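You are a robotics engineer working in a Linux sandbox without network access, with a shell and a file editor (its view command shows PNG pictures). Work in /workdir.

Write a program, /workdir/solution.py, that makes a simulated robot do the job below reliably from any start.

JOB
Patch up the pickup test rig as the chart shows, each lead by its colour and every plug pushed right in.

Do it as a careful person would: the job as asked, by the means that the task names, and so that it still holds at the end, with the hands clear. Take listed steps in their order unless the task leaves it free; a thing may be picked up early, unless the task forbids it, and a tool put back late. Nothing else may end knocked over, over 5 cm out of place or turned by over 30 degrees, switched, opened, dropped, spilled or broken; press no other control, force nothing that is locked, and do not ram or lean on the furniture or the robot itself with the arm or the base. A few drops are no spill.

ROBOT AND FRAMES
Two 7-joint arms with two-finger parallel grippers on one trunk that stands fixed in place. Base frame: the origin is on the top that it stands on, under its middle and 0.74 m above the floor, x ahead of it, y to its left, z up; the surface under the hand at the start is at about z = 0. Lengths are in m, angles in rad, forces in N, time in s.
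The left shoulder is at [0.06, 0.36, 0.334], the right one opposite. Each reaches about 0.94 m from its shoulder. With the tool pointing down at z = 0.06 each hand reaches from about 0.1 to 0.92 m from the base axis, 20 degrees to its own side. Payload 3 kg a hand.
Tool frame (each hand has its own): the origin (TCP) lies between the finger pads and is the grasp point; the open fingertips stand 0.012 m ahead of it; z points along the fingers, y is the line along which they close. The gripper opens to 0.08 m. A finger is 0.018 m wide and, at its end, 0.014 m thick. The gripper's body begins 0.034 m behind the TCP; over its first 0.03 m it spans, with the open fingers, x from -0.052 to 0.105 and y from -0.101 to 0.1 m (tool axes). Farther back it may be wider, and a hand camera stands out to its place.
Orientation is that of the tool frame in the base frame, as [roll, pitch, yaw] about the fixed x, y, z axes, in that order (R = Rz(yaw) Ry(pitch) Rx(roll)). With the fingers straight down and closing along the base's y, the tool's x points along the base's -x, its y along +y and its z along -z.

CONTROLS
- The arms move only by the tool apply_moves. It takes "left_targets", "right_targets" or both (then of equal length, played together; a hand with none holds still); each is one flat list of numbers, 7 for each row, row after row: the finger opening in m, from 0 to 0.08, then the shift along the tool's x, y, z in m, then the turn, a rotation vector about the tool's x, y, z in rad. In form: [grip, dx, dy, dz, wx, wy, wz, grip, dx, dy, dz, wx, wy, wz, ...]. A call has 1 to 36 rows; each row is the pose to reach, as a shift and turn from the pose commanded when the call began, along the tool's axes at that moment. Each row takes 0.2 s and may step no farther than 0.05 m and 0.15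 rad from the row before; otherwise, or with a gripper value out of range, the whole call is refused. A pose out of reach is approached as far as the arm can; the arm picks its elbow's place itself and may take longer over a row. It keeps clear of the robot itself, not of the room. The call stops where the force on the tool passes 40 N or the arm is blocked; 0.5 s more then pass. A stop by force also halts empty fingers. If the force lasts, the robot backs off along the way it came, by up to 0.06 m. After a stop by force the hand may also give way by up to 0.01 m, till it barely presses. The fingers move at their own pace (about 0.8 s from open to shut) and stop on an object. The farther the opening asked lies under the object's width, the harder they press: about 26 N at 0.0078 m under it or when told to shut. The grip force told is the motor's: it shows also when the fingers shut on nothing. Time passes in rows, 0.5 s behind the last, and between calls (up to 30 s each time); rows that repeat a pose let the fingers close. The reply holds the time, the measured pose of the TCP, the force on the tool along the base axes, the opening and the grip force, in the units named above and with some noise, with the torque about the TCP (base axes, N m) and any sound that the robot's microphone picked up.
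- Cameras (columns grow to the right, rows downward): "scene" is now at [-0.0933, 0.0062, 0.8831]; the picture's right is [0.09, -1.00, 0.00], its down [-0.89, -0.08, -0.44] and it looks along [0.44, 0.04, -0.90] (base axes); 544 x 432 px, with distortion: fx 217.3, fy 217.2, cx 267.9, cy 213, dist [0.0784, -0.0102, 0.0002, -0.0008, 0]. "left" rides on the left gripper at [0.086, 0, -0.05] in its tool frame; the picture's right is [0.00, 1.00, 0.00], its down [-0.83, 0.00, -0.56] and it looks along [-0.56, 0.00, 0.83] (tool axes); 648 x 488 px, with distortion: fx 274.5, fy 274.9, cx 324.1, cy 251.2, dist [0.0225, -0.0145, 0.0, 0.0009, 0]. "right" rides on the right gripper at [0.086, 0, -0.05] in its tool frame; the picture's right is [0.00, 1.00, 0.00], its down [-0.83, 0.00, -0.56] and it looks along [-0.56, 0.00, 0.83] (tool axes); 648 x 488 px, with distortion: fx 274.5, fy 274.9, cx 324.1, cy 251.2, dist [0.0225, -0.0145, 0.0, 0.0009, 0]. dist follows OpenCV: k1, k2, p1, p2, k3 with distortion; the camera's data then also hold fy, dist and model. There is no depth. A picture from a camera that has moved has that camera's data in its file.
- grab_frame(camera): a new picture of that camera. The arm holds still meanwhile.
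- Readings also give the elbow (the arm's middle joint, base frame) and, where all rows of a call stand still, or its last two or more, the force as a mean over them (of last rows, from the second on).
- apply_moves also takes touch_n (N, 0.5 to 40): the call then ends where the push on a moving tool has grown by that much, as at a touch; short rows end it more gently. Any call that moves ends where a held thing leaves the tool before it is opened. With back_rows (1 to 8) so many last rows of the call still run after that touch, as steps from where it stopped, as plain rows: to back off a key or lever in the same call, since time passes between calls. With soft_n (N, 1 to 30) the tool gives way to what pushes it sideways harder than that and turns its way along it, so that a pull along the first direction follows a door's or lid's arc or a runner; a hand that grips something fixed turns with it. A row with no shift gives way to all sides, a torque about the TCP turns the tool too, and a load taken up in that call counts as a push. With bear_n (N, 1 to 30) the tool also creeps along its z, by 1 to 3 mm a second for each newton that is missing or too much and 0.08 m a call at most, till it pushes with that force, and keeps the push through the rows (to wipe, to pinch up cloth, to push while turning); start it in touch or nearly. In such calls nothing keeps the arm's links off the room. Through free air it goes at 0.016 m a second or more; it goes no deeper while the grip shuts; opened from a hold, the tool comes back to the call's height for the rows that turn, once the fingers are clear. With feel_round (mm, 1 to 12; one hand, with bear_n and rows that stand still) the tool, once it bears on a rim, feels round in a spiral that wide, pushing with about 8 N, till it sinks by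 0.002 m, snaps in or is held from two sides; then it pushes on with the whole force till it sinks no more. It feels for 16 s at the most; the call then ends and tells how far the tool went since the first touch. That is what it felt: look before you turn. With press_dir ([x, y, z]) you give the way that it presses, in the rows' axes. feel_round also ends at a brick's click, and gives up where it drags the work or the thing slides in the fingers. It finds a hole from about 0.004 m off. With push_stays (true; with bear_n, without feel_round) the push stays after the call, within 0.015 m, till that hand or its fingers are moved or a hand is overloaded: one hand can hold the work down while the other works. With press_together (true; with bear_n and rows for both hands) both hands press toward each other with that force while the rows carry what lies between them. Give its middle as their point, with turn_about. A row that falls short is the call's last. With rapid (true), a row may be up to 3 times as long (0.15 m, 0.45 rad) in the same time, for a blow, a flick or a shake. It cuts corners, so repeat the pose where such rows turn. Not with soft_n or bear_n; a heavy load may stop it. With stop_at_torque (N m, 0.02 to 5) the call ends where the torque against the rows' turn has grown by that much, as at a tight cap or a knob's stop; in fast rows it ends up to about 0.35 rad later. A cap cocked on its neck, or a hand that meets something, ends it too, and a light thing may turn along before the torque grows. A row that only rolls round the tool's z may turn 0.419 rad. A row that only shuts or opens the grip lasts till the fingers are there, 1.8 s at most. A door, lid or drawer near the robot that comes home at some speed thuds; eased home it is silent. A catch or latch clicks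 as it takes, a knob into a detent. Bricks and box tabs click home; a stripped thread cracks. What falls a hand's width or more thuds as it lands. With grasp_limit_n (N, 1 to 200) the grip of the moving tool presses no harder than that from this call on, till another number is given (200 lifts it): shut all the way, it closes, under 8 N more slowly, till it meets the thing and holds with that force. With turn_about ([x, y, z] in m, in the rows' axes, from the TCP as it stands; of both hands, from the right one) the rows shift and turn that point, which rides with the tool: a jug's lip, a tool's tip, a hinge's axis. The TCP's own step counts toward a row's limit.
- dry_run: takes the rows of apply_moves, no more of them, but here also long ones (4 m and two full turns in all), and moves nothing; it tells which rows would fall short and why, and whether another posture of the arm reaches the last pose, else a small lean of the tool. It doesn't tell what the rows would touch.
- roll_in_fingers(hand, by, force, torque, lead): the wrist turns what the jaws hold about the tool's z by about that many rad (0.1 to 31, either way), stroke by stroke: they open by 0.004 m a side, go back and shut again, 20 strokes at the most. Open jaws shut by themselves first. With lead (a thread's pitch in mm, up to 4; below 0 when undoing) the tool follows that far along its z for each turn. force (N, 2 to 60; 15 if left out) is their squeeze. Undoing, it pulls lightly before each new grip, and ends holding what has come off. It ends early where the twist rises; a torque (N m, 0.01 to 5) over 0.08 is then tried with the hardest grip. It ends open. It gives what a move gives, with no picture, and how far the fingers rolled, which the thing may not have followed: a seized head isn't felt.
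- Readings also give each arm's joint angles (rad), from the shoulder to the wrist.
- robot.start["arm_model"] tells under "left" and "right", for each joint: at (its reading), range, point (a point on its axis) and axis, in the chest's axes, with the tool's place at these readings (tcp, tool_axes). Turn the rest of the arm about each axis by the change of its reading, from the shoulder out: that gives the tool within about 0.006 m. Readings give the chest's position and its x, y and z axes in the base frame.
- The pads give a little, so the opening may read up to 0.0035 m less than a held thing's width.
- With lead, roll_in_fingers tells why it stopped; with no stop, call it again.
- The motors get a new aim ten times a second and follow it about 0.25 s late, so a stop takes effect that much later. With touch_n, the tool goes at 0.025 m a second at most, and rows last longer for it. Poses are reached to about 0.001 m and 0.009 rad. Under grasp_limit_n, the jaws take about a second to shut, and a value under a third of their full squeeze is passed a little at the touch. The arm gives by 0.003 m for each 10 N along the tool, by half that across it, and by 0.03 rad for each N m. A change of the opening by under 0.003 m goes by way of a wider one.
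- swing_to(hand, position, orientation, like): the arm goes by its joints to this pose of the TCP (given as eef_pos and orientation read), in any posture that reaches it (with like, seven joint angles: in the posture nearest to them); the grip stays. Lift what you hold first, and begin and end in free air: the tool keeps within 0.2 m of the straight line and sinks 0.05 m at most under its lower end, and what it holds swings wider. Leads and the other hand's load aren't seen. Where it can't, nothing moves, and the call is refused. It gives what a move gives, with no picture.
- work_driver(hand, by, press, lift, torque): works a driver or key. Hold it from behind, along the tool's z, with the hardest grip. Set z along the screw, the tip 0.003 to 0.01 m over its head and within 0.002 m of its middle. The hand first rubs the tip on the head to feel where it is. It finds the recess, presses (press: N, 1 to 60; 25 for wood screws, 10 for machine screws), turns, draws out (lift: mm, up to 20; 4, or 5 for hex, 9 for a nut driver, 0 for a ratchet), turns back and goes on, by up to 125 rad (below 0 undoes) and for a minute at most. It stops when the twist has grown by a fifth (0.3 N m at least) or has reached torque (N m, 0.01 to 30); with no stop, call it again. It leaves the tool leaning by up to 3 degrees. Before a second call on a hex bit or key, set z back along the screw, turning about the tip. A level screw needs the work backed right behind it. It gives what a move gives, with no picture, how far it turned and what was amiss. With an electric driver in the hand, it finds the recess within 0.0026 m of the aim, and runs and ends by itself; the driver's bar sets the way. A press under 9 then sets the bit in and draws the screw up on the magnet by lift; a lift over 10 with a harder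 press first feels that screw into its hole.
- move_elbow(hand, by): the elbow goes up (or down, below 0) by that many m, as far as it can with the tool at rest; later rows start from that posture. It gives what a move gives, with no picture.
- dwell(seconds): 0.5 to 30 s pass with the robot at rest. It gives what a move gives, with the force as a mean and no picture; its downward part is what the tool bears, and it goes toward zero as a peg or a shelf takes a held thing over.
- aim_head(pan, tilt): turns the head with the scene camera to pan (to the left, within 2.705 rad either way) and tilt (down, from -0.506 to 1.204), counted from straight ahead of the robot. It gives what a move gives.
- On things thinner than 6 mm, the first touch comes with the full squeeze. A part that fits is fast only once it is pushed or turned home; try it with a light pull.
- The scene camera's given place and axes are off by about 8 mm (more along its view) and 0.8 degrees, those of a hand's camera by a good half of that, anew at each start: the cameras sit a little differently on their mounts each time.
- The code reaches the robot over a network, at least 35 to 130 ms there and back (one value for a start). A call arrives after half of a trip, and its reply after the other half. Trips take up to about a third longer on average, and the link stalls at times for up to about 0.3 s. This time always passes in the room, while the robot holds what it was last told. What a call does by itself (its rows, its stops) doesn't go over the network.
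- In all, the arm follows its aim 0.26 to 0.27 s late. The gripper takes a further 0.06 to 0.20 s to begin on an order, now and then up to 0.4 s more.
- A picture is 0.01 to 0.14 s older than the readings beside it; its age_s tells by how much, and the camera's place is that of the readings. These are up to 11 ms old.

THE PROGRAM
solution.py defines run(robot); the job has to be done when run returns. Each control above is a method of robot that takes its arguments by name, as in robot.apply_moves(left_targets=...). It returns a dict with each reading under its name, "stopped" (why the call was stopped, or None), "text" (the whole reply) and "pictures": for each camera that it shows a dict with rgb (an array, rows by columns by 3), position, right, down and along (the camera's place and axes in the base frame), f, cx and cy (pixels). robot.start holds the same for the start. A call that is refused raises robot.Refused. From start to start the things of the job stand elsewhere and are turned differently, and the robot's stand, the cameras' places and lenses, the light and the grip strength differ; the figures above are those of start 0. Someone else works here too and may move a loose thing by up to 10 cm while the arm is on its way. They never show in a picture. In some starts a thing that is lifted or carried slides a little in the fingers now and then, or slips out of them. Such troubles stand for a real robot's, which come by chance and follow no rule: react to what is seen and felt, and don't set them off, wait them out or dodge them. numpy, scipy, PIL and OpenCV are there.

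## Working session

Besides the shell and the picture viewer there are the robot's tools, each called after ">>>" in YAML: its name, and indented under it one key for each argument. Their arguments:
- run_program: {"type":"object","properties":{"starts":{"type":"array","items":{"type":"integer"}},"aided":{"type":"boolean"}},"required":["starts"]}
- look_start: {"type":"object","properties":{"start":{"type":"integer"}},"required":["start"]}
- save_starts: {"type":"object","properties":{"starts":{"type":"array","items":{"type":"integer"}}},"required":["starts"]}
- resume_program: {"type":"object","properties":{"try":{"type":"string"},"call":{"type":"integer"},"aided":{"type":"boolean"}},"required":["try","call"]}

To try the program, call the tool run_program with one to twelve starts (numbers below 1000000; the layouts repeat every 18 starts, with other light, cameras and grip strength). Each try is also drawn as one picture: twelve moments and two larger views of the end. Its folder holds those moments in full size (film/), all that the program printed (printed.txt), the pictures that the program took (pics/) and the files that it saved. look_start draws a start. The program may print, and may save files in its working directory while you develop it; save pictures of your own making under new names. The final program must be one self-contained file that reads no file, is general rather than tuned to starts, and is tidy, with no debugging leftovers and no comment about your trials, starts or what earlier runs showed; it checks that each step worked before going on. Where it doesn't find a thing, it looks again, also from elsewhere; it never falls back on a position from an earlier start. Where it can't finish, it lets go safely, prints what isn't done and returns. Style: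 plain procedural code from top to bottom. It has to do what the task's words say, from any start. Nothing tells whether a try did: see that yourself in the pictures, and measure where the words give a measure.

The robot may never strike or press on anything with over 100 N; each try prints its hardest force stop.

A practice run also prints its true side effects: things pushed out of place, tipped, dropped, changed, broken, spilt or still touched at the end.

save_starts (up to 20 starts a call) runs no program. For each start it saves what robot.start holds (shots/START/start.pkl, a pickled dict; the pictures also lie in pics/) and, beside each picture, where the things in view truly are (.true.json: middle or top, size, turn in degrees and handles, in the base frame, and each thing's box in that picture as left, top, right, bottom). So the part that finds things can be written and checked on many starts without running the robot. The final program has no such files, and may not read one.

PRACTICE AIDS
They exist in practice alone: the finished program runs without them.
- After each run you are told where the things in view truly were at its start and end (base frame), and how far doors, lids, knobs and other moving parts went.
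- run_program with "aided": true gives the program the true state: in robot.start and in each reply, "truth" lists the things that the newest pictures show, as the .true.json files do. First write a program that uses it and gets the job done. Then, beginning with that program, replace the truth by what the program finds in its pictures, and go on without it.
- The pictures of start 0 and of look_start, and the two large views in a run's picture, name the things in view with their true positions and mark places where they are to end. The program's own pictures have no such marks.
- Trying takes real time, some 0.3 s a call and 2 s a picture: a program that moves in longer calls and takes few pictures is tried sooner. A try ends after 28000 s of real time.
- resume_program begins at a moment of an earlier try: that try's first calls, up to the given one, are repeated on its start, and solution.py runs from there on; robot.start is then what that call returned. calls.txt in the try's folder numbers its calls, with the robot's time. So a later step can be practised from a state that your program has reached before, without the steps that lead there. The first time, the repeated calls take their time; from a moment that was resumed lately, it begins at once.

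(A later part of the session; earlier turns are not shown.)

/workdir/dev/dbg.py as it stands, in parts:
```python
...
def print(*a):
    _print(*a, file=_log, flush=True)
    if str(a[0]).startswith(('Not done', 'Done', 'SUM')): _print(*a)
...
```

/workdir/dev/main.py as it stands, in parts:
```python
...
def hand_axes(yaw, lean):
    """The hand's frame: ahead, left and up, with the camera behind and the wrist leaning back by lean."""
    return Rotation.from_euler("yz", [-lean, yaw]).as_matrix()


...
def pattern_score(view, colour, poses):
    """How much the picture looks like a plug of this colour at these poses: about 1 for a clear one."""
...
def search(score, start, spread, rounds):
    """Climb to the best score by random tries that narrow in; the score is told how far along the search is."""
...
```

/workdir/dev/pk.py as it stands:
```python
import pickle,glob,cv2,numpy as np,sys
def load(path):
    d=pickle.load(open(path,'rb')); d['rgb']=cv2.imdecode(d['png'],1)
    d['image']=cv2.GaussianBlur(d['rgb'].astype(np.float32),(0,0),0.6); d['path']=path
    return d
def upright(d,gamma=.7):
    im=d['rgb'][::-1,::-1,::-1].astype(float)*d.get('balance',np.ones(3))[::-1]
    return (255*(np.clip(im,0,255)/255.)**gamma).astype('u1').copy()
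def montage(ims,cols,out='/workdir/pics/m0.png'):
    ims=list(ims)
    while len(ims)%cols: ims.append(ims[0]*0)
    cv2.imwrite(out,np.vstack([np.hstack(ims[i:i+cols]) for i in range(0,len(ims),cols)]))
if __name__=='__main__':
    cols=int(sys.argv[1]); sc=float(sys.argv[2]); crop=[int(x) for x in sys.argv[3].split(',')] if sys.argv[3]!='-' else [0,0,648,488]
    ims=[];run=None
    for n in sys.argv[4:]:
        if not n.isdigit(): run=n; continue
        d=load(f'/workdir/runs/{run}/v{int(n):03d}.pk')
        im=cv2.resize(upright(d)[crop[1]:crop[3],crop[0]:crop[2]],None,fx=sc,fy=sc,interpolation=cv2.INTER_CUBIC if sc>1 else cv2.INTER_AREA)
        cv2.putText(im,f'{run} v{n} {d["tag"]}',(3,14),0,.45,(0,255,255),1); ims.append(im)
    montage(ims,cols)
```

>>> run_program:
  starts: [360,301,307,315]

```text
start 360: the program ran to its end; ended at 625 s after 356 calls; force stops 0; side effects: none; picture: runs/018_start360/film.png
truly, at the start (base frame, m): red patch lead middle [0.292, -0.101, 0.003]; red jack plug middle [0.406, -0.055, 0.007], turned 101.0 degrees; red jack plug middle [0.415, -0.1, 0.007], turned 101.0 degrees; blue patch lead middle [0.267, 0.181, 0.003]; blue jack plug middle [0.382, 0.226, 0.007], turned 101.0 degrees; blue jack plug middle [0.39, 0.181, 0.007], turned 101.0 degrees; green patch lead middle [0.18, -0.106, 0.004]; green jack plug middle [0.304, -0.095, 0.007], turned 82.0 degrees; green jack plug middle [0.296, -0.148, 0.007], turned 83.0 degrees; orange patch lead middle [0.258, 0.108, 0.003]; orange jack plug middle [0.382, 0.12, 0.007], turned 85.0 degrees; orange jack plug middle [0.377, 0.074, 0.007], turned 85.0 degrees; patch chart middle [0.686, 0.02, 0.133], turned -90.0 degrees
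truly, at the end (base frame, m): red patch lead middle [0.367, 0.2, 0.024]; red jack plug middle [0.466, 0.106, 0.03], turned 90.0 degrees; red jack plug middle [0.466, 0.29, 0.03], turned 90.0 degrees; blue patch lead middle [0.351, 0.129, 0.016]; blue jack plug middle [0.466, 0.2, 0.03], turned 90.0 degrees; blue jack plug middle [0.466, 0.062, 0.03], turned 90.0 degrees; green patch lead middle [0.352, -0.02, 0.018]; green jack plug middle [0.466, 0.018, 0.03], turned -90.0 degrees; green jack plug middle [0.466, -0.051, 0.03], turned -90.0 degrees; orange patch lead middle [0.353, -0.138, 0.018]; orange jack plug middle [0.466, -0.174, 0.03], turned 90.0 degrees; orange jack plug middle [0.467, -0.097, 0.03], turned 90.0 degrees; pickup leaflet middle [0.579, -0.61, 0.133], turned -90.0 degrees; patch chart middle [0.686, 0.02, 0.133], turned -90.0 degrees; red scrap tray middle [0.33, -0.415, 0.014], turned -90.0 degrees; new copper coil middle [0.3, -0.785, 0.006], turned -82.0 degrees
Done: every plug is right in.

start 301: the program ran to its end; ended at 622 s after 380 calls; force stops 0; side effects: none; picture: runs/018_start301/film.png
truly, at the start (base frame, m): red patch lead middle [0.237, -0.048, 0.003]; red jack plug middle [0.355, -0.011, 0.007], turned 96.0 degrees; red jack plug middle [0.36, -0.057, 0.007], turned 96.0 degrees; blue patch lead middle [0.287, 0.171, 0.003]; blue jack plug middle [0.402, 0.218, 0.007], turned 101.0 degrees; blue jack plug middle [0.411, 0.173, 0.007], turned 101.0 degrees; green patch lead middle [0.216, -0.21, 0.003]; green jack plug middle [0.308, -0.127, 0.007], turned 121.0 degrees; green jack plug middle [0.332, -0.167, 0.007], turned 121.0 degrees; orange patch lead middle [0.287, 0.047,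 0.003]; orange jack plug middle [0.409, 0.069, 0.007], turned 90.0 degrees; orange jack plug middle [0.409, 0.023, 0.007], turned 90.0 degrees; patch chart middle [0.686, 0.02, 0.133], turned -90.0 degrees
truly, at the end (base frame, m): red patch lead middle [0.369, 0.199, 0.024]; red jack plug middle [0.466, 0.106, 0.03], turned 90.0 degrees; red jack plug middle [0.466, 0.29, 0.03], turned 90.0 degrees; blue patch lead middle [0.351, 0.132, 0.016]; blue jack plug middle [0.466, 0.2, 0.03], turned 90.0 degrees; blue jack plug middle [0.466, 0.062, 0.03], turned 90.0 degrees; green patch lead middle [0.354, -0.013, 0.017]; green jack plug middle [0.466, -0.051, 0.03], turned 90.0 degrees; green jack plug middle [0.466, 0.018, 0.03], turned 90.0 degrees; orange patch lead middle [0.347, -0.132, 0.015]; orange jack plug middle [0.466, -0.097, 0.03], turned 90.0 degrees; orange jack plug middle [0.466, -0.174, 0.03], turned 90.0 degrees; pickup leaflet middle [0.579, -0.61, 0.133], turned -90.0 degrees; patch chart middle [0.686, 0.02, 0.133], turned -90.0 degrees; red scrap tray middle [0.33, -0.415, 0.014], turned -90.0 degrees; new copper coil middle [0.3, -0.785, 0.006], turned -82.0 degrees
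Done: every plug is right in.

start 307: the program ran to its end; ended at 690 s after 411 calls; force stops 0; side effects: none; picture: runs/018_start307/film.png
truly, at the start (base frame, m): red patch lead middle [0.273, -0.014, 0.003]; red jack plug middle [0.393, -0.044, 0.007], turned 65.0 degrees; red jack plug middle [0.374, -0.086, 0.007], turned 65.0 degrees; blue patch lead middle [0.28, 0.189, 0.003]; blue jack plug middle [0.4, 0.22, 0.007], turned 94.0 degrees; blue jack plug middle [0.403, 0.174, 0.007], turned 94.0 degrees; green patch lead middle [0.292, -0.249, 0.003]; green jack plug middle [0.396, -0.182, 0.007], turned 112.0 degrees; green jack plug middle [0.413, -0.225, 0.007], turned 112.0 degrees; orange patch lead middle [0.278, 0.085, 0.003]; orange jack plug middle [0.398, 0.115, 0.007], turned 93.0 degrees; orange jack plug middle [0.401, 0.07, 0.007], turned 93.0 degrees; patch chart middle [0.686, 0.03, 0.133], turned -91.0 degrees
truly, at the end (base frame, m): red patch lead middle [0.368, 0.199, 0.024]; red jack plug middle [0.466, 0.106, 0.03], turned 90.0 degrees; red jack plug middle [0.466, 0.29, 0.03], turned 90.0 degrees; blue patch lead middle [0.351, 0.133, 0.017]; blue jack plug middle [0.466, 0.2, 0.03], turned 90.0 degrees; blue jack plug middle [0.466, 0.062, 0.03], turned 90.0 degrees; green patch lead middle [0.347, -0.014, 0.017]; green jack plug middle [0.466, -0.051, 0.03], turned -89.0 degrees; green jack plug middle [0.466, 0.018, 0.03], turned -90.0 degrees; orange patch lead middle [0.354, -0.141, 0.018]; orange jack plug middle [0.466, -0.174, 0.03], turned 90.0 degrees; orange jack plug middle [0.466, -0.097, 0.03], turned 90.0 degrees; pickup leaflet middle [0.579, -0.61, 0.133], turned -90.0 degrees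; patch chart middle [0.686, 0.03, 0.133], turned -91.0 degrees; red scrap tray middle [0.33, -0.415, 0.014], turned -90.0 degrees; new copper coil middle [0.3, -0.785, 0.006], turned -82.0 degrees
Done: every plug is right in.

start 315: the program ran to its end; ended at 697 s after 410 calls; force stops 0; side effects: none; picture: runs/018_start315/film.png
truly, at the start (base frame, m): red patch lead middle [0.255, -0.018, 0.003]; red jack plug middle [0.379, -0.023, 0.007], turned 77.0 degrees; red jack plug middle [0.368, -0.068, 0.007], turned 77.0 degrees; blue patch lead middle [0.248, 0.215, 0.003]; blue jack plug middle [0.372, 0.219, 0.007], turned 82.0 degrees; blue jack plug middle [0.365, 0.174, 0.007], turned 82.0 degrees; green patch lead middle [0.276, -0.121, 0.003]; green jack plug middle [0.387, -0.175, 0.007], turned 54.0 degrees; green jack plug middle [0.36, -0.212, 0.007], turned 54.0 degrees; orange patch lead middle [0.284, 0.089, 0.003]; orange jack plug middle [0.403, 0.123, 0.007], turned 95.0 degrees; orange jack plug middle [0.407, 0.077, 0.007], turned 95.0 degrees; patch chart middle [0.686, 0.02, 0.133], turned -90.0 degrees
truly, at the end (base frame, m): red patch lead middle [0.368, 0.199, 0.024]; red jack plug middle [0.466, 0.106, 0.03], turned 90.0 degrees; red jack plug middle [0.466, 0.29, 0.03], turned 90.0 degrees; blue patch lead middle [0.362, 0.131, 0.021]; blue jack plug middle [0.466, 0.2, 0.03], turned -90.0 degrees; blue jack plug middle [0.466, 0.062, 0.03], turned -90.0 degrees; green patch lead middle [0.347, -0.013, 0.016]; green jack plug middle [0.466, 0.018, 0.03], turned 90.0 degrees; green jack plug middle [0.466, -0.051, 0.03], turned 90.0 degrees; orange patch lead middle [0.347, -0.134, 0.014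]; orange jack plug middle [0.466, -0.097, 0.03], turned 90.0 degrees; orange jack plug middle [0.466, -0.174, 0.03], turned 90.0 degrees; pickup leaflet middle [0.579, -0.61, 0.133], turned -90.0 degrees; patch chart middle [0.686, 0.02, 0.133], turned -90.0 degrees; red scrap tray middle [0.33, -0.415, 0.014], turned -90.0 degrees; new copper coil middle [0.3, -0.785, 0.006], turned -82.0 degrees
Done: every plug is right in.
```

```bash
cd /workdir && python dev/lg.py 018_start360 018_start301 018_start307 018_start315
```

```text
== 018_start360

#28 v010 red>0 (0.402 -0.102 y15) L0.33 g:0.0 h(4,-7,-6.1) snap sw
#62 v015 green>4 (0.354 -0.123 y-68) DROP nograsp g:0.6 PINCH_NEAR T4@0.0171 SET_DOWN PULL_CLEAR
#80 v018 orange>6 (0.364 0.074 y0) g:0.3 h(3,-8,-14.0) snap
#108 v023 s1:None s1:None s3:None s3:None g:0.3 PINCH_NEAR SET_DOWN LAY_OUT_ANEW
#135 v030 orange>7 (0.340 0.054 y60) g:0.3 h(4,-10,-13.1) T20s sw
#164 v035 green>5 (0.352 -0.236 y-45) L-0.01 DROP nograsp g:NONE g:NONE
#171 v038 green>5 (0.352 -0.236 y-45) L-0.01 g:0.2 h(4,-8,-5.2) snap
#201 v043 green>4 (0.316 0.065 y97) g:0.0 h(4,-8,-6.6) T20s sw
#230 v048 blue>1 (0.339 0.153 y0) DROP nograsp g:0.6 T5@0.0125 PINCH_NEAR SET_DOWN PULL_CLEAR
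#249 v051 blue>3 (0.349 0.126 y-8) g:0.0 h(3,-8,-7.2) snap
#275 v056 blue>1 (0.358 0.186 y52) g:0.0 h(4,-9,-7.0) snap sw
#303 v061 red>2 (0.381 0.408 y37) DROP nograsp g:0.6 PINCH_NEAR SET_DOWN PULL_CLEAR
#321 v064 red>2 (0.402 0.383 y22) g:0.0 h(4,-7,-7.0) snap s0:0.25 s1:0.5 s2:0.5 s3:0.25 s4:0.75 s5:0.5 s6:0.0 s7:1.25
Done: every plug is right in. t=623.1 calls=354
== 018_start301

#28 v010 red>0 (0.347 -0.059 y7) L0.33 g:0.0 h(3,-8,-6.8) T20s sw
#62 v015 green>5 (0.296 -0.135 y30) DROP nograsp g:0.6 PINCH_NEAR SET_DOWN PULL_CLEAR
#80 v018 green>5 (0.363 -0.119 y0) g:0.0 h(3,-8,-6.5) T8 h(3,-8,-6.4) T20s
#115 v024 s1:None s1:None s3:None s3:None g:0.3 T5@0.0126 PINCH_NEAR SET_DOWN LAY_OUT_ANEW sw
#145 v031 green>4 (0.369 -0.171 y-45) g:0.0 h(4,-8,-6.6) T20s
#173 v036 orange>6 (0.396 0.068 y0) L-0.26 DROP nograsp g:0.6 PINCH_NEAR SET_DOWN PULL_CLEAR sw
#193 v039 orange>6 (0.366 0.217 y22) L-0.26 g:0.3 h(2,-8,-13.4) T20s sw
#226 v044 orange>7 (0.354 -0.222 y-53) g:0.3 h(3,-9,-14.1) T20s
#252 v049 blue>3 (0.342 0.128 y7) DROP nograsp g:0.6 T5@0.0125 PINCH_NEAR SET_DOWN PULL_CLEAR
#271 v052 blue>1 (0.346 0.152 y7) g:0.0 h(3,-7,-7.0) T20s
#298 v057 blue>3 (0.372 0.082 y-45) g:0.0 h(2,-7,-7.6) T20s sw
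#325 v062 red>2 (0.367 0.412 y45) DROP nograsp g:0.6 PINCH_NEAR SET_DOWN PULL_CLEAR
#343 v065 red>2 (0.396 0.386 y30) g:0.0 h(3,-8,-6.8) T20s s0:0.0 s1:-0.5 s2:-0.25 s3:-0.5 s4:0.25 s5:0.0 s6:-0.25 s7:0.25
Done: every plug is right in. t=620.1 calls=378
== 018_start307

#29 v010 red>0 (0.361 -0.079 y-30) L0.33 g:0.0 h(3,-9,-6.5) T20s sw
#61 v015 orange>6 (0.387 0.068 y0) DROP nograsp g:0.6 PINCH_NEAR SET_DOWN PULL_CLEAR
#79 v018 orange>6 (0.369 0.014 y-8) g:0.3 h(2,-10,-14.0) T20s
#104 v023 s1:None s1:None s3:None s3:None g:0.2 PINCH_NEAR SET_DOWN LAY_OUT_ANEW sw
#133 v030 orange>7 (0.345 0.049 y60) g:0.3 h(2,-8,-13.4) T20s sw
#160 v035 green>5 (0.400 -0.229 y22) L-0.01 DROP nograsp g:0.6 PINCH_NEAR SET_DOWN PULL_CLEAR
#178 v038 sw,039 sw,040 green>4 (0.358 -0.027 y30) L-0.14 g:0.0 h(4,-8,-6.1) T20s
#220 v045 green>5 (0.354 -0.112 y-53) g:0.0 PICK-NONE
#231 v049 green>5 (0.354 -0.112 y-53) DROP nograsp g:0.6 PINCH_NEAR SET_DOWN PULL_CLEAR sw
#252 v052 green>5 (0.366 -0.093 y-53) g:0.0 h(4,-8,-6.4) T20s
#280 v057 blue>1 (0.345 0.152 y0) g:0.6 T5@0.0125 PINCH_NEAR SET_DOWN PULL_CLEAR
#299 v060 blue>3 (0.352 0.128 y-8) DROP nograsp g:0.6 PINCH_NEAR SET_DOWN PULL_CLEAR
#317 v063 blue>1 (0.364 0.203 y22) g:0.0 h(4,-8,-6.4) T20s
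#343 v068 blue>3 (0.375 0.080 y-45) g:0.0 h(3,-8,-6.7) T20s sw
#371 v073 red>2 (0.372 0.410 y45) g:0.1 h(3,-9,-6.3) T20s s0:-0.5 s1:0.0 s2:0.5 s3:0.5 s4:0.25 s5:0.5 s6:0.0 s7:0.25
Done: every plug is right in. t=688.6 calls=409
== 018_start315

#28 v010 red>0 (0.353 -0.064 y-15) L0.33 g:0.0 h(4,-9,-6.6) T20s sw
#63 v015 green>4 (0.376 -0.168 y-38) DROP nograsp g:0.6 PINCH_NEAR SET_DOWN PULL_CLEAR
#81 v018 green>4 (0.364 -0.088 y0) g:0.0 h(4,-8,-7.4) T20s sw
#108 v023 s1:None s1:None s3:None s3:None g:0.3 PINCH_NEAR T4@0.0162 SET_DOWN LAY_OUT_ANEW
#135 v030 green>5 (0.322 -0.130 y-68) g:0.0 h(5,-8,-6.7) T8 h(6,-8,-6.6) T8 h(6,-8,-6.2) T20s sw
#177 v037 orange>6 (0.388 0.121 y7) L-0.26 DROP nograsp g:0.6 PINCH_NEAR T4@0.0252 SET_DOWN PULL_CLEAR
#195 v040 orange>6 (0.387 0.185 y7) L-0.26 g:0.5 h(4,-7,-23.9) T8 h(4,-7,-23.8) T8 h(2,-11,-34.4) ENTER-F SET_DOWN sw
#241 v047 blue>3 (0.321 0.173 y-30) g:0.1 h(3,-7,-2.9) T20s
#267 v052 blue>1 (0.349 0.157 y97) DROP nograsp g:NONE g:NONE
#274 v055 orange>6 (0.370 -0.114 y-8) g:0.3 h(3,-6,-20.0) T8 h(3,-6,-20.0) T20s
#310 v061 orange>7 (0.370 -0.232 y-45) g:0.3 h(1,-8,-14.6) T20s
#338 v066 blue>1 (0.349 0.157 y97) DROP nograsp g:NONE g:NONE
#345 v069 blue>1 (0.349 0.157 y97) g:0.0 T5@0.0135 h(5,-6,-12.1) T20s sw
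#373 v074 red>2 (0.375 0.412 y45) g:0.0 h(4,-8,-6.7) T20s s0:0.25 s1:0.25 s2:0.5 s3:0.0 s4:0.0 s5:0.0 s6:0.0 s7:0.25
Done: every plug is right in. t=695.6 calls=408
```

```bash
cd /workdir && grep -n "^calibrate\|^adjust" runs/018_start315/log.txt runs/018_start301/log.txt | cut -c1-520; awk '/view v030/,/view v037/' runs/018_start315/log.txt | cut -c1-200 | grep -v "^    #.*n[0-9]* .*\] $" | head -70
```

```text
runs/018_start315/log.txt:6:adjust n 6 fix [-0.     -0.2788  0.3344 -0.2397 -6.0008 -4.8914] med 0.03 max 0.04 origin [0.4736 0.0621 0.0002] yaw 0.0002 [0.4s]
runs/018_start315/log.txt:19:adjust n 30 fix [ 0.7768  0.2548  0.8429 -0.2366 -4.1884 -6.087 ] med 0.19 max 0.45 origin [ 0.4745  0.0624 -0.    ] yaw -0.0003 [0.8s]
runs/018_start315/log.txt:20:adjust n 30 fix [ 0.7952  0.2245  0.86   -0.3188 -3.9718 -5.986 ] med 0.19 max 0.36 origin [ 0.4745  0.0624 -0.    ] yaw -0.0003 [1.0s]
runs/018_start315/log.txt:21:calibrate True dev [[-0.0002, 0.0002, 0.0002, 0.0001, -0.0002, -0.0, -0.0002, 0.0001, 0.0001], [0.0, 0.0001, 0.0, -0.0, -0.0, -0.0002, 0.0, 0.0001, -0.0], [0.0, -0.0003, -0.0001, -0.0001, 0.0002, -0.0001, 0.0002, 0.0001, 0.0001]] [3.8s]
runs/018_start301/log.txt:6:adjust n 6 fix [ 0.0006  0.3564 -0.4266  0.2718 -0.6214 -0.5974] med 0.03 max 0.05 origin [ 0.4753  0.0609 -0.0002] yaw 0.0060 [0.3s]
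runs/018_start301/log.txt:19:adjust n 30 fix [ 2.6423 -0.2168 -1.0327  4.108   4.3595 -4.6351] med 0.14 max 0.31 origin [0.4749 0.062  0.0006] yaw 0.0009 [1.5s]
runs/018_start301/log.txt:20:adjust n 30 fix [ 2.7432 -0.134  -1.0495  3.8551  4.8619 -4.7219] med 0.12 max 0.30 origin [0.4749 0.0621 0.0006] yaw 0.0005 [0.8s]
runs/018_start301/log.txt:21:calibrate True dev [[0.0001, -0.0, -0.0002, -0.0001, 0.0002, 0.0001, -0.0, -0.0001, 0.0001], [-0.0002, -0.0001, -0.0, -0.0, 0.0001, -0.0, 0.0001, 0.0001, -0.0], [-0.0001, -0.0001, 0.0, 0.0, -0.0002, -0.0, 0.0001, 0.0001, 0.0001]] [4.2s]
    view v030 survey
spot_plugs b(0.319 0.175 -30 s1.03) o(0.388 0.121 7 s1.01) b(0.328 0.223 15 s1.01) g(0.322 -0.131 -68 s1.01) o(0.393 0.076 7 s1.00) r(0.375 0.412 45 s1.00) [2.2s]
survey b(0.319 0.175 -30 s1.03) o(0.388 0.121 7 s1.01) g(0.322 -0.131 -68 s1.01) o(0.393 0.076 7 s1.00) r(0.375 0.412 45 s1.00) b(0.328 0.223 15 s0.91) [2.2s]
next_step green (0.3224 -0.1306 0.0065 y-68 p0.0) > 5 landing None [0.1s]
    #137 240.3 l n8 [0.4061, -0.1133, 0.1122] F [0.1, 0.2, 0.3] g 0.0799 q [ 1.1  0.6 -0.2  1.8  0.5  1.1  0.6]    
    view v031 examine
    #139 242.1 l n5 [0.3254, -0.1469, 0.1152] F [0.4, -0.9, -1.0] g 0.0799 q [ 1.2  0.5 -0.2  1.9  0.5  1.   0.7]    
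    view v032 examine
fit_plug (0.3229 -0.1293 0.0066 y-67 p0.1) [0.81 0.77] centre [ 0.3281 -0.1417  0.0066] true [] [0.1s]
examine [1.03, 1.02] [1.0s]
plan_grasps ['0.0'] [1.7s]
reachable_grasp cost 0.00 [ 0.321  -0.1247  0.0145] yaw -67 lean 0.12 open 0.029 [0.0s]
    #142 248.1 l n13 [0.3223, -0.123, 0.0632] F [0.2, 0.0, -0.2] g 0.0289 q [ 1.1  0.5 -0.1  2.3  0.1  0.3 -0.2]    
    view v033 pick
    #144 249.7 l n2 [0.3224, -0.1229, 0.0436] F [0.6, 0.1, -0.7] g 0.0289 q [ 1.1  0.5 -0.   2.3  0.1  0.2 -0.2]    
    #145 251.5 l n6 [0.3225, -0.1244, 0.0167] F [-0.7, 0.9, -0.7] g 0.0289 q [ 1.1  0.6 -0.   2.2  0.2  0.2 -0.2] 5   
    #146 252.7 l n3 [0.3214, -0.1234, 0.0136] F [-0.5, -0.5, -0.9] g 0.0289 q [ 1.1  0.6 -0.   2.2  0.2  0.2 -0.2] 5   
    #147 253.9 l n1 [0.3215, -0.1234, 0.0137] F [0.4, 0.3, 1.2] g 0.0121 q [ 1.1  0.6 -0.   2.2  0.2  0.2 -0.2]    
pick (0.0051 -0.0000 -0.0078 y0 p-6.7) [0.4s]
    #148 256.2 l n3 [0.3221, -0.1227, 0.0518] F [-0.5, -0.1, -1.0] g 0.0121 q [ 1.2  0.5 -0.1  2.3  0.2  0.3 -0.2] 8   
    #149 258.0 l n2 [0.323, -0.1237, 0.0827] F [0.3, 0.1, 0.2] g 0.0121 q [ 1.2  0.4 -0.1  2.3  0.1  0.4 -0.2] 8   
    #150 261.9 l n10 [0.3559, -0.0492, 0.0843] F [0.7, -0.3, -0.3] g 0.0121 q [ 1.4  0.4 -0.4  2.4  0.3  0.4  0.7] 8   
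carry True [0.0s]
    #151 263.7 l n6 [0.3553, -0.0499, 0.0839] F [-0.3, 0.9, -1.1] g 0.0121 q [ 1.1  0.4 -0.2  2.1  0.5  0.9  0.5]    
    view v034 measure_hold
measure_hold (0.0054 0.0005 -0.0077 y-0 p-6.7) [0.6s]
    #153 266.5 l n7 [0.4051, -0.047, 0.0361] F [0.1, -0.8, 0.6] g 0.0121 q [ 1.3  0.6 -0.4  2.3  0.3  0.3  0.7]    
    #154 267.5 l n2 [0.4137, -0.048, 0.0358] F [0.4, 0.5, 0.1] g 0.0121 q [ 1.3  0.6 -0.4  2.3  0.3  0.3  0.7]    
    #155 268.5 l n2 [0.4105, -0.0511, 0.0368] F [0.0, -0.5, 0.6] g 0.0121 q [ 1.3  0.6 -0.4  2.3  0.3  0.3  0.7]    
    #156 270.8 l n12 [0.4172, -0.0529, 0.0369] F [-0.6, 0.7, 1.6] g 0.0121 q [ 1.3  0.6 -0.4  2.2  0.3  0.3  0.7] 8 stopped in row 8 (left hand): TOUCHes on the row's line, as far along   
    #157 271.8 l n2 [0.397, -0.0513, 0.0367] F [0.2, 0.6, -0.4] g 0.0121 q [ 1.3  0.5 -0.4  2.3  0.3  0.3  0.7]    
    #158 273.8 l n7 [0.3549, -0.0513, 0.0856] F [-0.4, 0.5, -0.1] g 0.0121 q [ 1.   0.4 -0.2  2.1  0.5  0.9  0.5]    
    view v035 measure_hold
measure_hold (0.0055 0.0005 -0.0076 y-0 p-6.6) [0.7s]
    #160 276.6 l n7 [0.405, -0.0505, 0.0368] F [-0.9, 0.5, -0.4] g 0.0122 q [ 1.3  0.5 -0.3  2.3  0.2  0.3  0.7]    
    #161 277.6 l n2 [0.4109, -0.0508, 0.0378] F [0.1, 0.3, -0.2] g 0.0122 q [ 1.2  0.5 -0.3  2.3  0.2  0.3  0.7]    
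    #162 278.6 l n2 [0.411, -0.0519, 0.0367] F [0.0, -0.2, 0.2] g 0.0122 q [ 1.2  0.5 -0.3  2.3  0.2  0.3  0.7]    
    #163 280.7 l n12 [0.4173, -0.0519, 0.0355] F [-0.3, -0.8, 1.2] g 0.0122 q [ 1.2  0.6 -0.3  2.3  0.2  0.3  0.7] 8 stopped in row 7 (left hand): TOUCHes on the row's line, as far along   
    #164 281.7 l n2 [0.3952, -0.0508, 0.0351] F [0.5, 0.0, 0.1] g 0.0122 q [ 1.3  0.5 -0.3  2.3  0.2  0.3  0.8]    
    #165 283.7 l n7 [0.3546, -0.0522, 0.0851] F [-0.2, 0.3, 0.4] g 0.0122 q [ 1.   0.4 -0.1  2.1  0.5  0.9  0.5]    
    view v036 measure_hold
measure_hold (0.0058 0.0005 -0.0077 y0 p-6.2) [0.6s]
    #167 286.4 l n7 [0.4025, -0.0519, 0.0407] F [-0.5, 0.2, 0.0] g 0.0122 q [ 1.2  0.5 -0.3  2.3  0.2  0.3  0.8]    
    #168 287.5 l n2 [0.4098, -0.0522, 0.0397] F [0.3, 0.2, -0.1] g 0.0122 q [ 1.2  0.5 -0.3  2.3  0.2  0.3  0.8]    
    #169 288.5 l n2 [0.4108, -0.0508, 0.0387] F [-0.8, -0.9, 0.3] g 0.0122 q [ 1.2  0.5 -0.3  2.3  0.2  0.3  0.8]    
    #170 291.7 l n12 [0.4275, -0.0508, 0.0378] F [-3.8, -2.5, -1.9] g 0.0122 q [ 1.1  0.6 -0.3  2.2  0.2  0.3  0.8] 8   
enter True [2.0s]
    #171 294.1 l n8 [0.446, -0.0507, 0.0372] F [0.4, -3.3, -2.2] g 0.0122 q [ 1.1  0.6 -0.3  2.2  0.2  0.3  0.7] 20 stopped in row 8 (left hand): TOUCHes on the row's line, as far along  snap 
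press_home True [0.0s]
    #172 295.8 l n1 [0.4448, -0.0497, 0.0392] F [-0.9, 0.4, 0.9] g 0.0239 q [ 1.1  0.6 -0.3  2.2  0.2  0.3  0.8]    
    #173 296.7 l n1 [0.441, -0.0496, 0.0674] F [0.2, 0.0, 0.3] g 0.0239 q [ 1.1  0.5 -0.3  2.2  0.1  0.4  0.8]    
    #174 297.8 l n2 [0.4433, -0.0502, 0.121] F [0.4, -1.0, -1.7] g 0.0239 q [ 1.2  0.4 -0.3  2.2  0.1  0.5  0.8]    
    #175 299.8 l n7 [0.3842, 0.0809, 0.2895] F [-0.3, 0.1, 0.4] g 0.0803 q [ 1.  -0.1 -0.4  2.3  0.2  1.3  0.6]    
    #176 301.1 swing [0.3872, 0.082, 0.2906] [0.787, -0.117, -0.175, 2.279, 0.216, 1.312, 0.524] None
    #177 302.3 l n3 [0.3871, 0.082, 0.2906] F [-1.0, 0.6, 0.3] g 0.0803 q [ 0.8 -0.1 -0.2  2.3  0.2  1.3  0.5]    
    view v037 survey
```

```bash
cd /workdir && awk '/view v045/,/view v049/' runs/018_start307/log.txt | cut -c1-220 | head -40
```

```text
    view v045 survey
spot_plugs g(0.354 -0.113 -53 s1.04) b(0.345 0.153 0 s1.02) b(0.345 0.127 7 s1.02) r(0.372 0.411 45 s1.00) [2.1s]
survey g(0.354 -0.113 -53 s1.04) b(0.345 0.153 0 s1.02) b(0.345 0.127 7 s1.02) r(0.372 0.411 45 s1.00) [2.1s]
next_step green (0.3543 -0.1128 0.0069 y-53 p0.0) > 5 landing None [0.0s]
    #222 402.3 l n8 [0.427, -0.0867, 0.1151] F [-0.7, 1.2, -0.8] g 0.0801 q [ 0.8  0.5 -0.   1.9  0.3  1.   0.6]    
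    view v046 examine
    #224 403.9 l n4 [0.3571, -0.141, 0.1133] F [0.2, -0.2, 0.0] g 0.0801 q [0.9 0.5 0.  1.9 0.4 1.  0.7]    
    view v047 examine
fit_plug (0.3528 -0.1106 0.0059 y-52 p0.1) [0.78 0.75] centre [ 0.3611 -0.1212  0.006 ] true [] [0.1s]
examine [1.04, 1.0] [1.1s]
plan_grasps ['0.1'] [1.1s]
reachable_grasp cost 0.08 [ 0.3498 -0.1067  0.0149] yaw -52 lean 0.12 open 0.029 [0.0s]
    #227 409.0 l n11 [0.3473, -0.1076, 0.0642] F [-0.2, 0.1, 0.1] g 0.0283 q [ 1.   0.5  0.   2.3 -0.1  0.3  0.2]    
    view v048 pick
pick None [0.3s]
    #229 410.4 l n2 [0.3453, -0.1043, 0.0951] F [0.1, 0.5, -0.4] g 0.0283 q [ 1.   0.4  0.   2.3 -0.1  0.3  0.2]    
    #230 411.2 l n1 [0.3448, -0.1043, 0.12] F [-0.6, 0.0, 0.5] g 0.0283 q [ 1.   0.3  0.   2.3 -0.1  0.4  0.2]    
    #231 414.0 l n11 [0.3823, 0.0822, 0.2895] F [-0.4, -0.3, -0.3] g 0.0799 q [ 0.8 -0.1 -0.1  2.3  0.2  1.3  0.5]    
    view v049 survey
```

```bash
cd /workdir && python dev/pk.py 3 0.8 - 018_start307 45 46 48 49 50 51 && cat > dev/t25.py <<'E'
import sys; sys.path.insert(0,'/workdir/dev')
from pk import *; from main import *
v=load('/workdir/runs/018_start307/v048.pk')
pose=np.array([0.3528,-0.1106,0.0059,np.radians(-52),0.002])
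again = search(lambda poses, _: pattern_score(v, 'green', poses), pose, (0.003, 0.003, 1e-5, 0.06, 1e-5), 5)
print(again, pattern_score(v,'green',again), pattern_score(v,'green',pose), (again[:3] - pose[:3]) @ hand_axes(pose[3], 0), v['tool'][0], v['position'], v['pos'], v.get('age_s'))
E
python dev/t25.py; awk '/view v049/,/view v052/' runs/018_start307/log.txt | grep -v "^    #" | cut -c1-200
```

```text
[ 0.35677941 -0.11636647  0.00590254 -0.88624564  0.00200406] 1.0645746 0.8653905 [ 6.99401386e-03 -4.14375399e-04  2.53786290e-06] [ 0.3473 -0.1076  0.0642] [ 0.2915 -0.035   0.1026] [ 0.28435381 -0.02721593  0.10917774] 0.038
    view v049 survey
spot_plugs g(0.354 -0.113 -53 s1.04) b(0.345 0.127 7 s1.01) b(0.345 0.153 0 s1.00) r(0.372 0.411 45 s0.98) [2.0s]
survey b(0.345 0.127 7 s1.01) b(0.345 0.153 0 s1.00) r(0.372 0.411 45 s0.98) g(0.354 -0.113 -53 s0.94) [2.0s]
next_step green (0.3543 -0.1128 0.0069 y-53 p0.0) > 5 landing None [0.0s]
    view v050 examine
    view v051 examine
fit_plug (0.3527 -0.1107 0.0064 y-52 p0.2) [0.77 0.76] centre [ 0.361  -0.1214  0.0064] true [] [0.1s]
examine [1.04, 1.01] [1.0s]
DROP nograsp
reachable_grasp cost 0.61 [ 0.3281 -0.0792  0.0132] yaw -52 lean 0.0 open 0.014 [0.0s]
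pinch_near True [0.0s]
free_spot (-0.11, np.float64(-0.10499999999999982)) [0.5s]
set_down None [0.0s]
pull_clear True [0.9s]
    view v052 survey
```

View /workdir/pics/m0.png

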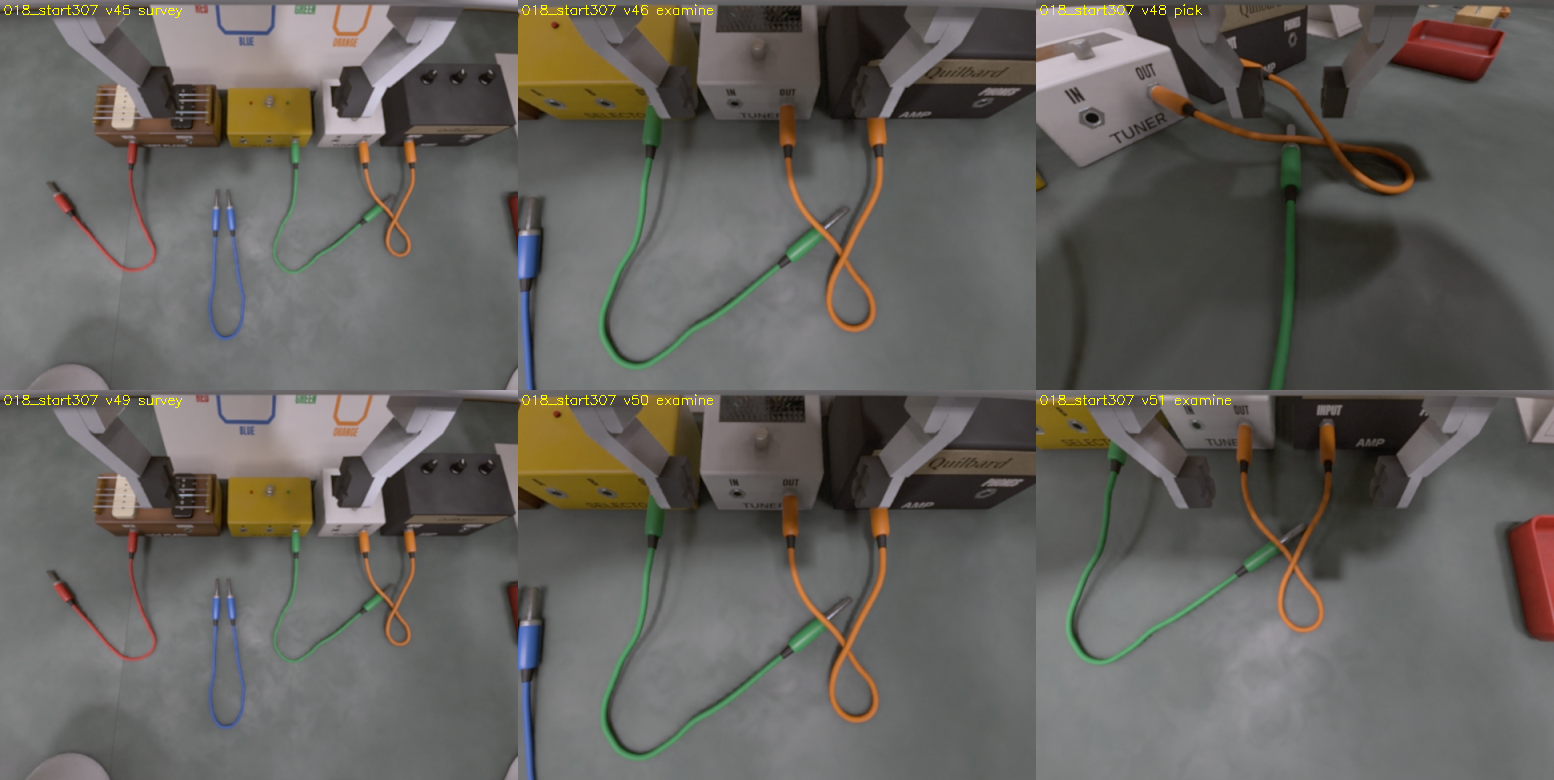

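```bash
cd /workdir && grep -h "^adjust" runs/018_start307/log.txt | tail -1; cat > dev/t26.py <<'E'
import sys,re,glob; sys.path.insert(0,'/workdir/dev')
from pk import *; from main import *
for run in sorted(glob.glob('/workdir/runs/01[678]_*')):
    L=open(run+'/log.txt').read(); out=[]
    for m in re.finditer(r'view v(\d+) pick',L):
        i=m.start(); pre=L[:i]
        if pre.rfind('fit_plug')<pre.rfind('seat_gap'): continue
        f=re.findall(r'fit_plug \((\S+) (\S+) (\S+) y(\S+) p(\S+)\)',pre)[-1]; colour=re.findall(r'next_step (\w+)',pre)[-1]
        pose=np.array([float(x) for x in f]); pose[3:]=np.radians(pose[3:])
        v=load(f'{run}/v{int(m[1]):03d}.pk')
        again = search(lambda poses, _: pattern_score(v, colour, poses), pose, (0.003, 0.003, 1e-5, 0.06, 1e-5), 5)
        d=(again[:3] - pose[:3]) @ hand_axes(pose[3], 0)*1000
        out.append(f'{d[0]:.0f},{d[1]:.0f}/{pattern_score(v,colour,again):.1f}')
    t,a=v['tool']
    print(run[-12:],' '.join(out), 'given',((v['position']-t)@a*1000).round(1),'mine',((v['pos']-t)@a*1000).round(1))
E
python dev/t26.py
```

```text
adjust n 31 fix [  0.0175  -3.7662 -11.5836   4.1426   3.2146  -3.0223] med 0.19 max 1.04 origin [0.4747 0.0623 0.0004] yaw 0.0004 [0.8s]
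016_start320 2,-0/1.1 2,-0/1.1 2,-1/1.1 1,-1/1.1 4,-0/1.1 1,1/1.0 4,-0/1.1 3,0/1.1 3,-0/1.1 2,-1/1.1 given [ 87.5  -0.6 -51.1] mine [ 84.1  -1.6 -49.1]
016_start321 1,-0/1.1 2,0/1.1 2,-0/1.1 2,-0/1.1 2,-1/1.1 1,-0/1.1 2,-0/1.1 1,0/1.0 2,0/1.0 1,-0/1.1 given [ 87.    0.4 -51.2] mine [ 87.4   3.  -60.3]
016_start324 2,-0/1.1 1,-1/1.0 2,-1/1.0 2,-1/1.1 3,1/1.0 1,0/1.1 1,0/1.1 2,0/1.1 2,1/0.9 0,0/0.7 2,-1/1.1 1,-1/1.1 5,1/1.0 given [ 84.6  -1.2 -50.7] mine [ 83.6  -1.2 -49.9]
016_start328 1,0/1.1 1,0/1.1 2,-1/1.1 1,-1/1.1 3,-1/1.1 2,-0/1.0 1,0/1.0 2,-0/1.1 0,-1/1.1 0,1/1.1 4,-1/1.1 6,-1/1.0 given [ 86.1   1.3 -50.7] mine [ 87.3  -0.4 -55.9]
016_start330 3,-2/1.1 2,1/1.1 2,-1/1.1 1,0/1.0 3,-1/1.1 9,5/0.8 1,1/1.0 5,1/1.0 2,0/1.1 5,2/1.0 1,-0/1.0 1,-0/1.0 given [ 84.8   0.  -50.9] mine [ 87.4  -3.  -46.3]
016_start338 2,0/1.1 1,0/1.1 2,-1/1.1 1,2/1.0 3,-0/1.1 1,1/1.0 1,-1/1.1 -0,1/1.1 given [ 84.5  -0.8 -51.1] mine [ 81.6   2.9 -41.7]
017_start303 1,-1/1.1 -1,-0/1.0 1,1/1.1 1,-0/1.1 2,-1/1.0 1,-0/1.1 1,-0/1.1 3,1/1.0 3,0/1.0 3,2/1.0 given [ 87.5   0.5 -51.3] mine [ 88.8   1.7 -57.3]
017_start306 1,0/1.0 1,-1/1.1 3,-1/1.1 3,-1/1.1 2,-1/1.1 1,1/1.0 4,-1/1.1 1,0/1.0 given [ 87.   -0.9 -50.9] mine [ 89.7  -3.1 -50.3]
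017_start309 3,-2/1.0 2,-1/1.0 3,1/1.1 2,-1/1.1 2,-1/1.1 2,-1/1.1 1,-0/1.0 0,-1/1.0 0,0/1.0 1,1/1.1 given [ 85.7   1.4 -51.3] mine [ 82.9  -0.8 -51.4]
017_start312 3,-1/1.1 3,-1/1.1 3,-1/1.1 2,-0/1.1 5,-1/1.1 2,1/0.9 2,1/1.0 1,-0/1.1 1,0/1.0 2,-0/1.1 1,-0/1.0 3,1/1.0 given [ 85.5  -1.1 -50.2] mine [ 82.   -2.3 -48.7]
017_start313 2,-1/1.1 4,-0/1.1 2,-0/1.0 1,-0/1.1 4,-1/1.1 2,2/1.0 2,-1/1.1 3,1/1.0 3,0/1.1 4,1/1.1 given [ 87.3   0.3 -51.5] mine [ 85.    1.  -53.3]
017_start342 1,-0/1.0 1,-0/1.1 1,0/1.0 2,0/1.0 1,-0/1.1 1,-0/1.1 2,-2/1.0 2,-1/1.1 2,1/1.0 2,-1/1.0 2,1/1.1 given [ 87.2  -1.1 -50.6] mine [ 85.9  -1.  -50.1]
018_start301 2,-0/1.1 2,-0/1.1 2,-1/1.1 1,1/1.1 2,-1/1.1 1,1/1.0 2,-1/1.0 2,1/1.1 given [ 87.1  -0.8 -51.1] mine [ 86.7   2.7 -50.8]
018_start307 2,1/1.1 2,-1/1.1 2,-0/1.1 2,1/1.1 7,-0/1.1 1,0/1.1 3,1/1.1 3,1/1.0 1,-0/1.1 given [ 84.2   0.9 -49.6] mine [ 95.6   0.  -57.4]
018_start315 1,-0/1.1 2,-0/1.1 4,-0/1.1 6,-1/1.1 1,1/1.0 4,-0/1.0 3,-1/1.1 4,-0/1.0 1,1/1.1 given [ 87.    0.5 -50.9] mine [ 85.3   0.8 -49.4]
018_start360 2,-1/1.0 4,1/1.1 2,-1/1.1 4,-1/1.1 3,-1/1.1 3,-0/1.0 2,-1/1.1 2,0/1.0 given [ 86.6  -2.  -51.3] mine [ 90.   -2.6 -53.9]
```

```bash
cd /workdir && awk '/view v058/,/view v062/' runs/017_start312/log.txt | cut -c1-260 | tail -32; echo; awk '/view v014/,/view v019/' runs/017_start303/log.txt | cut -c1-260 | tail -22
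```

```text
survey r(0.344 0.350 30 s0.99) [0.6s]
next_step red (0.3441 0.3496 0.0065 y30 p0.0) > 2 landing None [0.0s]
    #310 517.5 l n10 [0.4062, 0.3137, 0.114] F [0.2, -0.8, -0.1] g 0.0801 q [ 0.6  0.1 -0.5  2.6  0.1  0.9  0. ]    
    view v059 examine
    #312 519.0 l n4 [0.362, 0.3898, 0.1122] F [0.2, 0.6, -0.2] g 0.0801 q [ 0.5 -0.  -0.6  2.8 -0.1  0.8 -0. ]    
    view v060 examine
fit_plug (0.3444 0.3494 0.0074 y25 p0.1) [0.8  0.84] centre [0.3566 0.3552 0.0075] true [] [0.2s]
examine [1.01, 1.0] [1.0s]
plan_grasps ['1.1'] [1.7s]
reachable_grasp cost 1.07 [0.3499 0.352  0.0145] yaw 25 lean 0.12 open 0.029 [0.0s]
    #315 524.2 l n8 [0.3529, 0.3524, 0.0647] F [-0.1, -0.2, -0.4] g 0.0296 q [ 0.7  0.1 -0.9  3.  -1.  -0.1  1.3]    
    view v061 pick
    #317 525.7 l n2 [0.3526, 0.3525, 0.0432] F [-0.2, 0.7, -0.3] g 0.0296 q [ 0.7  0.3 -0.9  3.  -1.  -0.2  1.3]    
    #318 527.5 l n6 [0.354, 0.3521, 0.0163] F [0.4, -0.6, -0.1] g 0.0296 q [ 0.7  0.5 -0.8  2.9 -0.9 -0.4  1.3] 5   
    #319 529.6 l n7 [0.3541, 0.352, 0.0148] F [-0.3, 1.3, 0.8] g 0.0296 q [ 0.7  0.5 -0.8  2.9 -0.9 -0.4  1.3] 5   
    #320 530.6 l n1 [0.3541, 0.352, 0.0147] F [-1.0, 0.2, 0.8] g 0.0118 q [ 0.7  0.5 -0.8  2.9 -0.9 -0.4  1.3]    
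pick (-0.0107 -0.0000 -0.0060 y0 p-6.7) [0.4s]
free_spot (-0.085, np.float64(0.3900000000000006)) [0.4s]
    #321 531.8 l n1 [0.3533, 0.3524, 0.0454] F [-0.4, -0.2, 0.2] g 0.0118 q [ 0.7  0.3 -0.9  3.  -1.  -0.2  1.3]    
    #322 534.5 l n4 [0.3525, 0.4054, 0.0452] F [0.1, -0.4, 0.0] g 0.0118 q [ 0.5  0.4 -0.9  2.9 -1.3 -0.4  1. ] 10   
    #323 536.5 l n7 [0.354, 0.4038, 0.0158] F [0.6, -0.3, 0.6] g 0.0118 q [ 0.5  0.6 -0.8  2.9 -1.1 -0.5  0.8] 4   
    #324 537.7 l n1 [0.3538, 0.4037, 0.0153] F [0.4, -0.1, 0.7] g 0.024 q [ 0.5  0.6 -0.8  2.9 -1.1 -0.5  0.8]    
    #325 538.7 l n2 [0.3553, 0.4055, 0.0448] F [0.7, -0.3, -0.6] g 0.024 q [ 0.4  0.3 -0.9  2.9 -1.3 -0.3  0.9]    
    #326 540.2 l n2 [0.3586, 0.4048, 0.1186] F [-0.5, 0.6, 1.4] g 0.0239 q [ 1.   0.3 -1.4  2.7 -2.2 -0.5  2. ]    
set_down None [0.1s]
    #327 541.6 l n12 [0.3579, 0.3749, 0.1301] F [0.1, -0.4, -0.1] g 0.08 q [ 1.2  0.4 -1.5  2.6 -2.2 -0.6  2.1]    ['left hand out of reach, approached as far as the arm can:row 1 (row 1: joint 6, 7 at its end (1 is at the shoulder); short by 0.008 m and 0.017
    #328 542.4 l n4 [0.3566, 0.3749, 0.133] F [-0.5, -1.0, -0.1] g 0.08 q [ 1.2  0.4 -1.5  2.7 -2.2 -0.6  2.1]    ['left hand out of reach, approached as far as the arm can:row 1 (row 1: joint 6, 7 at its end (1 is at the shoulder); short by 0.035 m and 0.0 ra
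    #329 543.4 l n2 [0.3562, 0.3739, 0.1654] F [0.8, 0.3, 0.3] g 0.08 q [ 1.8  0.4 -2.2  2.8 -2.1 -0.5  1.9]    
    #330 545.0 l n4 [0.3569, 0.3733, 0.2825] F [-0.7, -0.7, -0.5] g 0.08 q [ 2.3  0.8 -2.9  3.  -2.  -0.6  1.7]    
    #331 554.3 swing [0.3565, 0.3752, 0.2797] [-0.028, -0.461, -0.012, 2.634, -0.021, 1.37, -0.03] None
    #332 556.9 l n10 [0.3372, 0.0312, 0.2897] F [0.3, 0.9, 0.3] g 0.08 q [ 0.3 -0.1  0.4  2.3  0.3  1.3  0.6]    
    view v062 survey

    #65 114.0 l n20 [0.3739, 0.3902, 0.4105] F [-0.1, 0.1, -0.2] g 0.0118 q [ 0.8 -1.  -0.6  2.5 -0.5  1.6  0.5]    
    #66 116.7 l n10 [0.4837, 0.3902, 0.3965] F [0.4, 1.2, -0.2] g 0.0118 q [ 1.  -0.7 -0.9  2.3 -0.6  1.4  0.4]    
    #67 118.1 l n4 [0.4826, 0.3904, 0.3409] F [-0.4, 1.0, -0.5] g 0.0118 q [ 1.  -0.7 -1.   2.4 -0.6  1.2  0.4]    
    #68 120.5 l n9 [0.374, 0.3901, 0.2105] F [-0.4, 0.2, 0.3] g 0.0118 q [ 0.8 -0.8 -1.   2.9 -0.8  1.   0.5]    
    #69 127.6 l n9 [0.3604, 0.2885, 0.0859] F [-0.4, 0.4, 0.2] g 0.0118 q [ 1.5 -0.2 -1.5  3.  -0.8  0.3  0.8] 8   
carry True [0.1s]
    #70 129.5 l n6 [0.3538, 0.2896, 0.085] F [0.9, 1.0, -0.3] g 0.0118 q [ 1.9 -0.4 -1.8  2.7 -0.5  0.8  0.5]    
    view v018 measure_hold
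measure_hold (-0.0113 -0.0002 -0.0058 y0 p-6.3) [0.9s]
enter False [0.9s]
free_spot (-0.11, np.float64(0.22500000000000048)) [0.3s]
    #72 133.1 l n5 [0.3707, 0.2858, 0.0456] F [0.9, 0.0, -0.8] g 0.0118 q [ 2.4 -0.3 -2.5  2.8 -1.6  0.2  1.5] 10   
    #73 135.1 l n7 [0.3644, 0.2874, 0.0157] F [-0.2, 0.0, 0.1] g 0.0118 q [ 2.2 -0.5 -2.4  2.7 -1.8  0.3  1.6] 4   
    #74 136.1 l n1 [0.3645, 0.2873, 0.0156] F [0.3, -0.3, 0.8] g 0.024 q [ 2.2 -0.5 -2.4  2.7 -1.8  0.3  1.6]    
    #75 136.9 l n1 [0.3696, 0.2839, 0.0452] F [0.5, 0.5, 0.2] g 0.024 q [ 2.2 -0.4 -2.3  2.8 -1.6  0.3  1.5]    
    #76 139.4 l n2 [0.38, 0.2819, 0.0858] F [0.4, 0.4, 1.0] g 0.024 q [ 2.4 -0.  -2.3  3.  -0.4  0.1  0.6]    ["left hand out of reach, approached as far as the arm can:row 2 (row 2: the arm can't take that pose from this posture; short by 0.035 m and 0.0 rad)
set_down None [0.0s]
    #77 141.3 l n1 [0.3852, 0.2807, 0.1197] F [-0.5, 0.6, 0.0] g 0.024 q [ 2.8  0.2 -2.4  3.   0.4  0.2 -0. ]    
    #78 143.6 l n8 [0.3864, 0.0839, 0.2899] F [0.0, 0.2, 0.2] g 0.0798 q [ 2.4  0.4 -1.9  2.3  0.5  1.4  0.3]    
    #79 147.3 swing [0.3874, 0.0821, 0.2907] [0.859, -0.117, -0.244, 2.279, 0.209, 1.311, 0.531] None
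    #80 148.5 l n3 [0.3875, 0.0821, 0.2906] F [-0.1, 0.5, -1.1] g 0.0798 q [ 0.9 -0.1 -0.2  2.3  0.2  1.3  0.5]    
    view v019 survey
```

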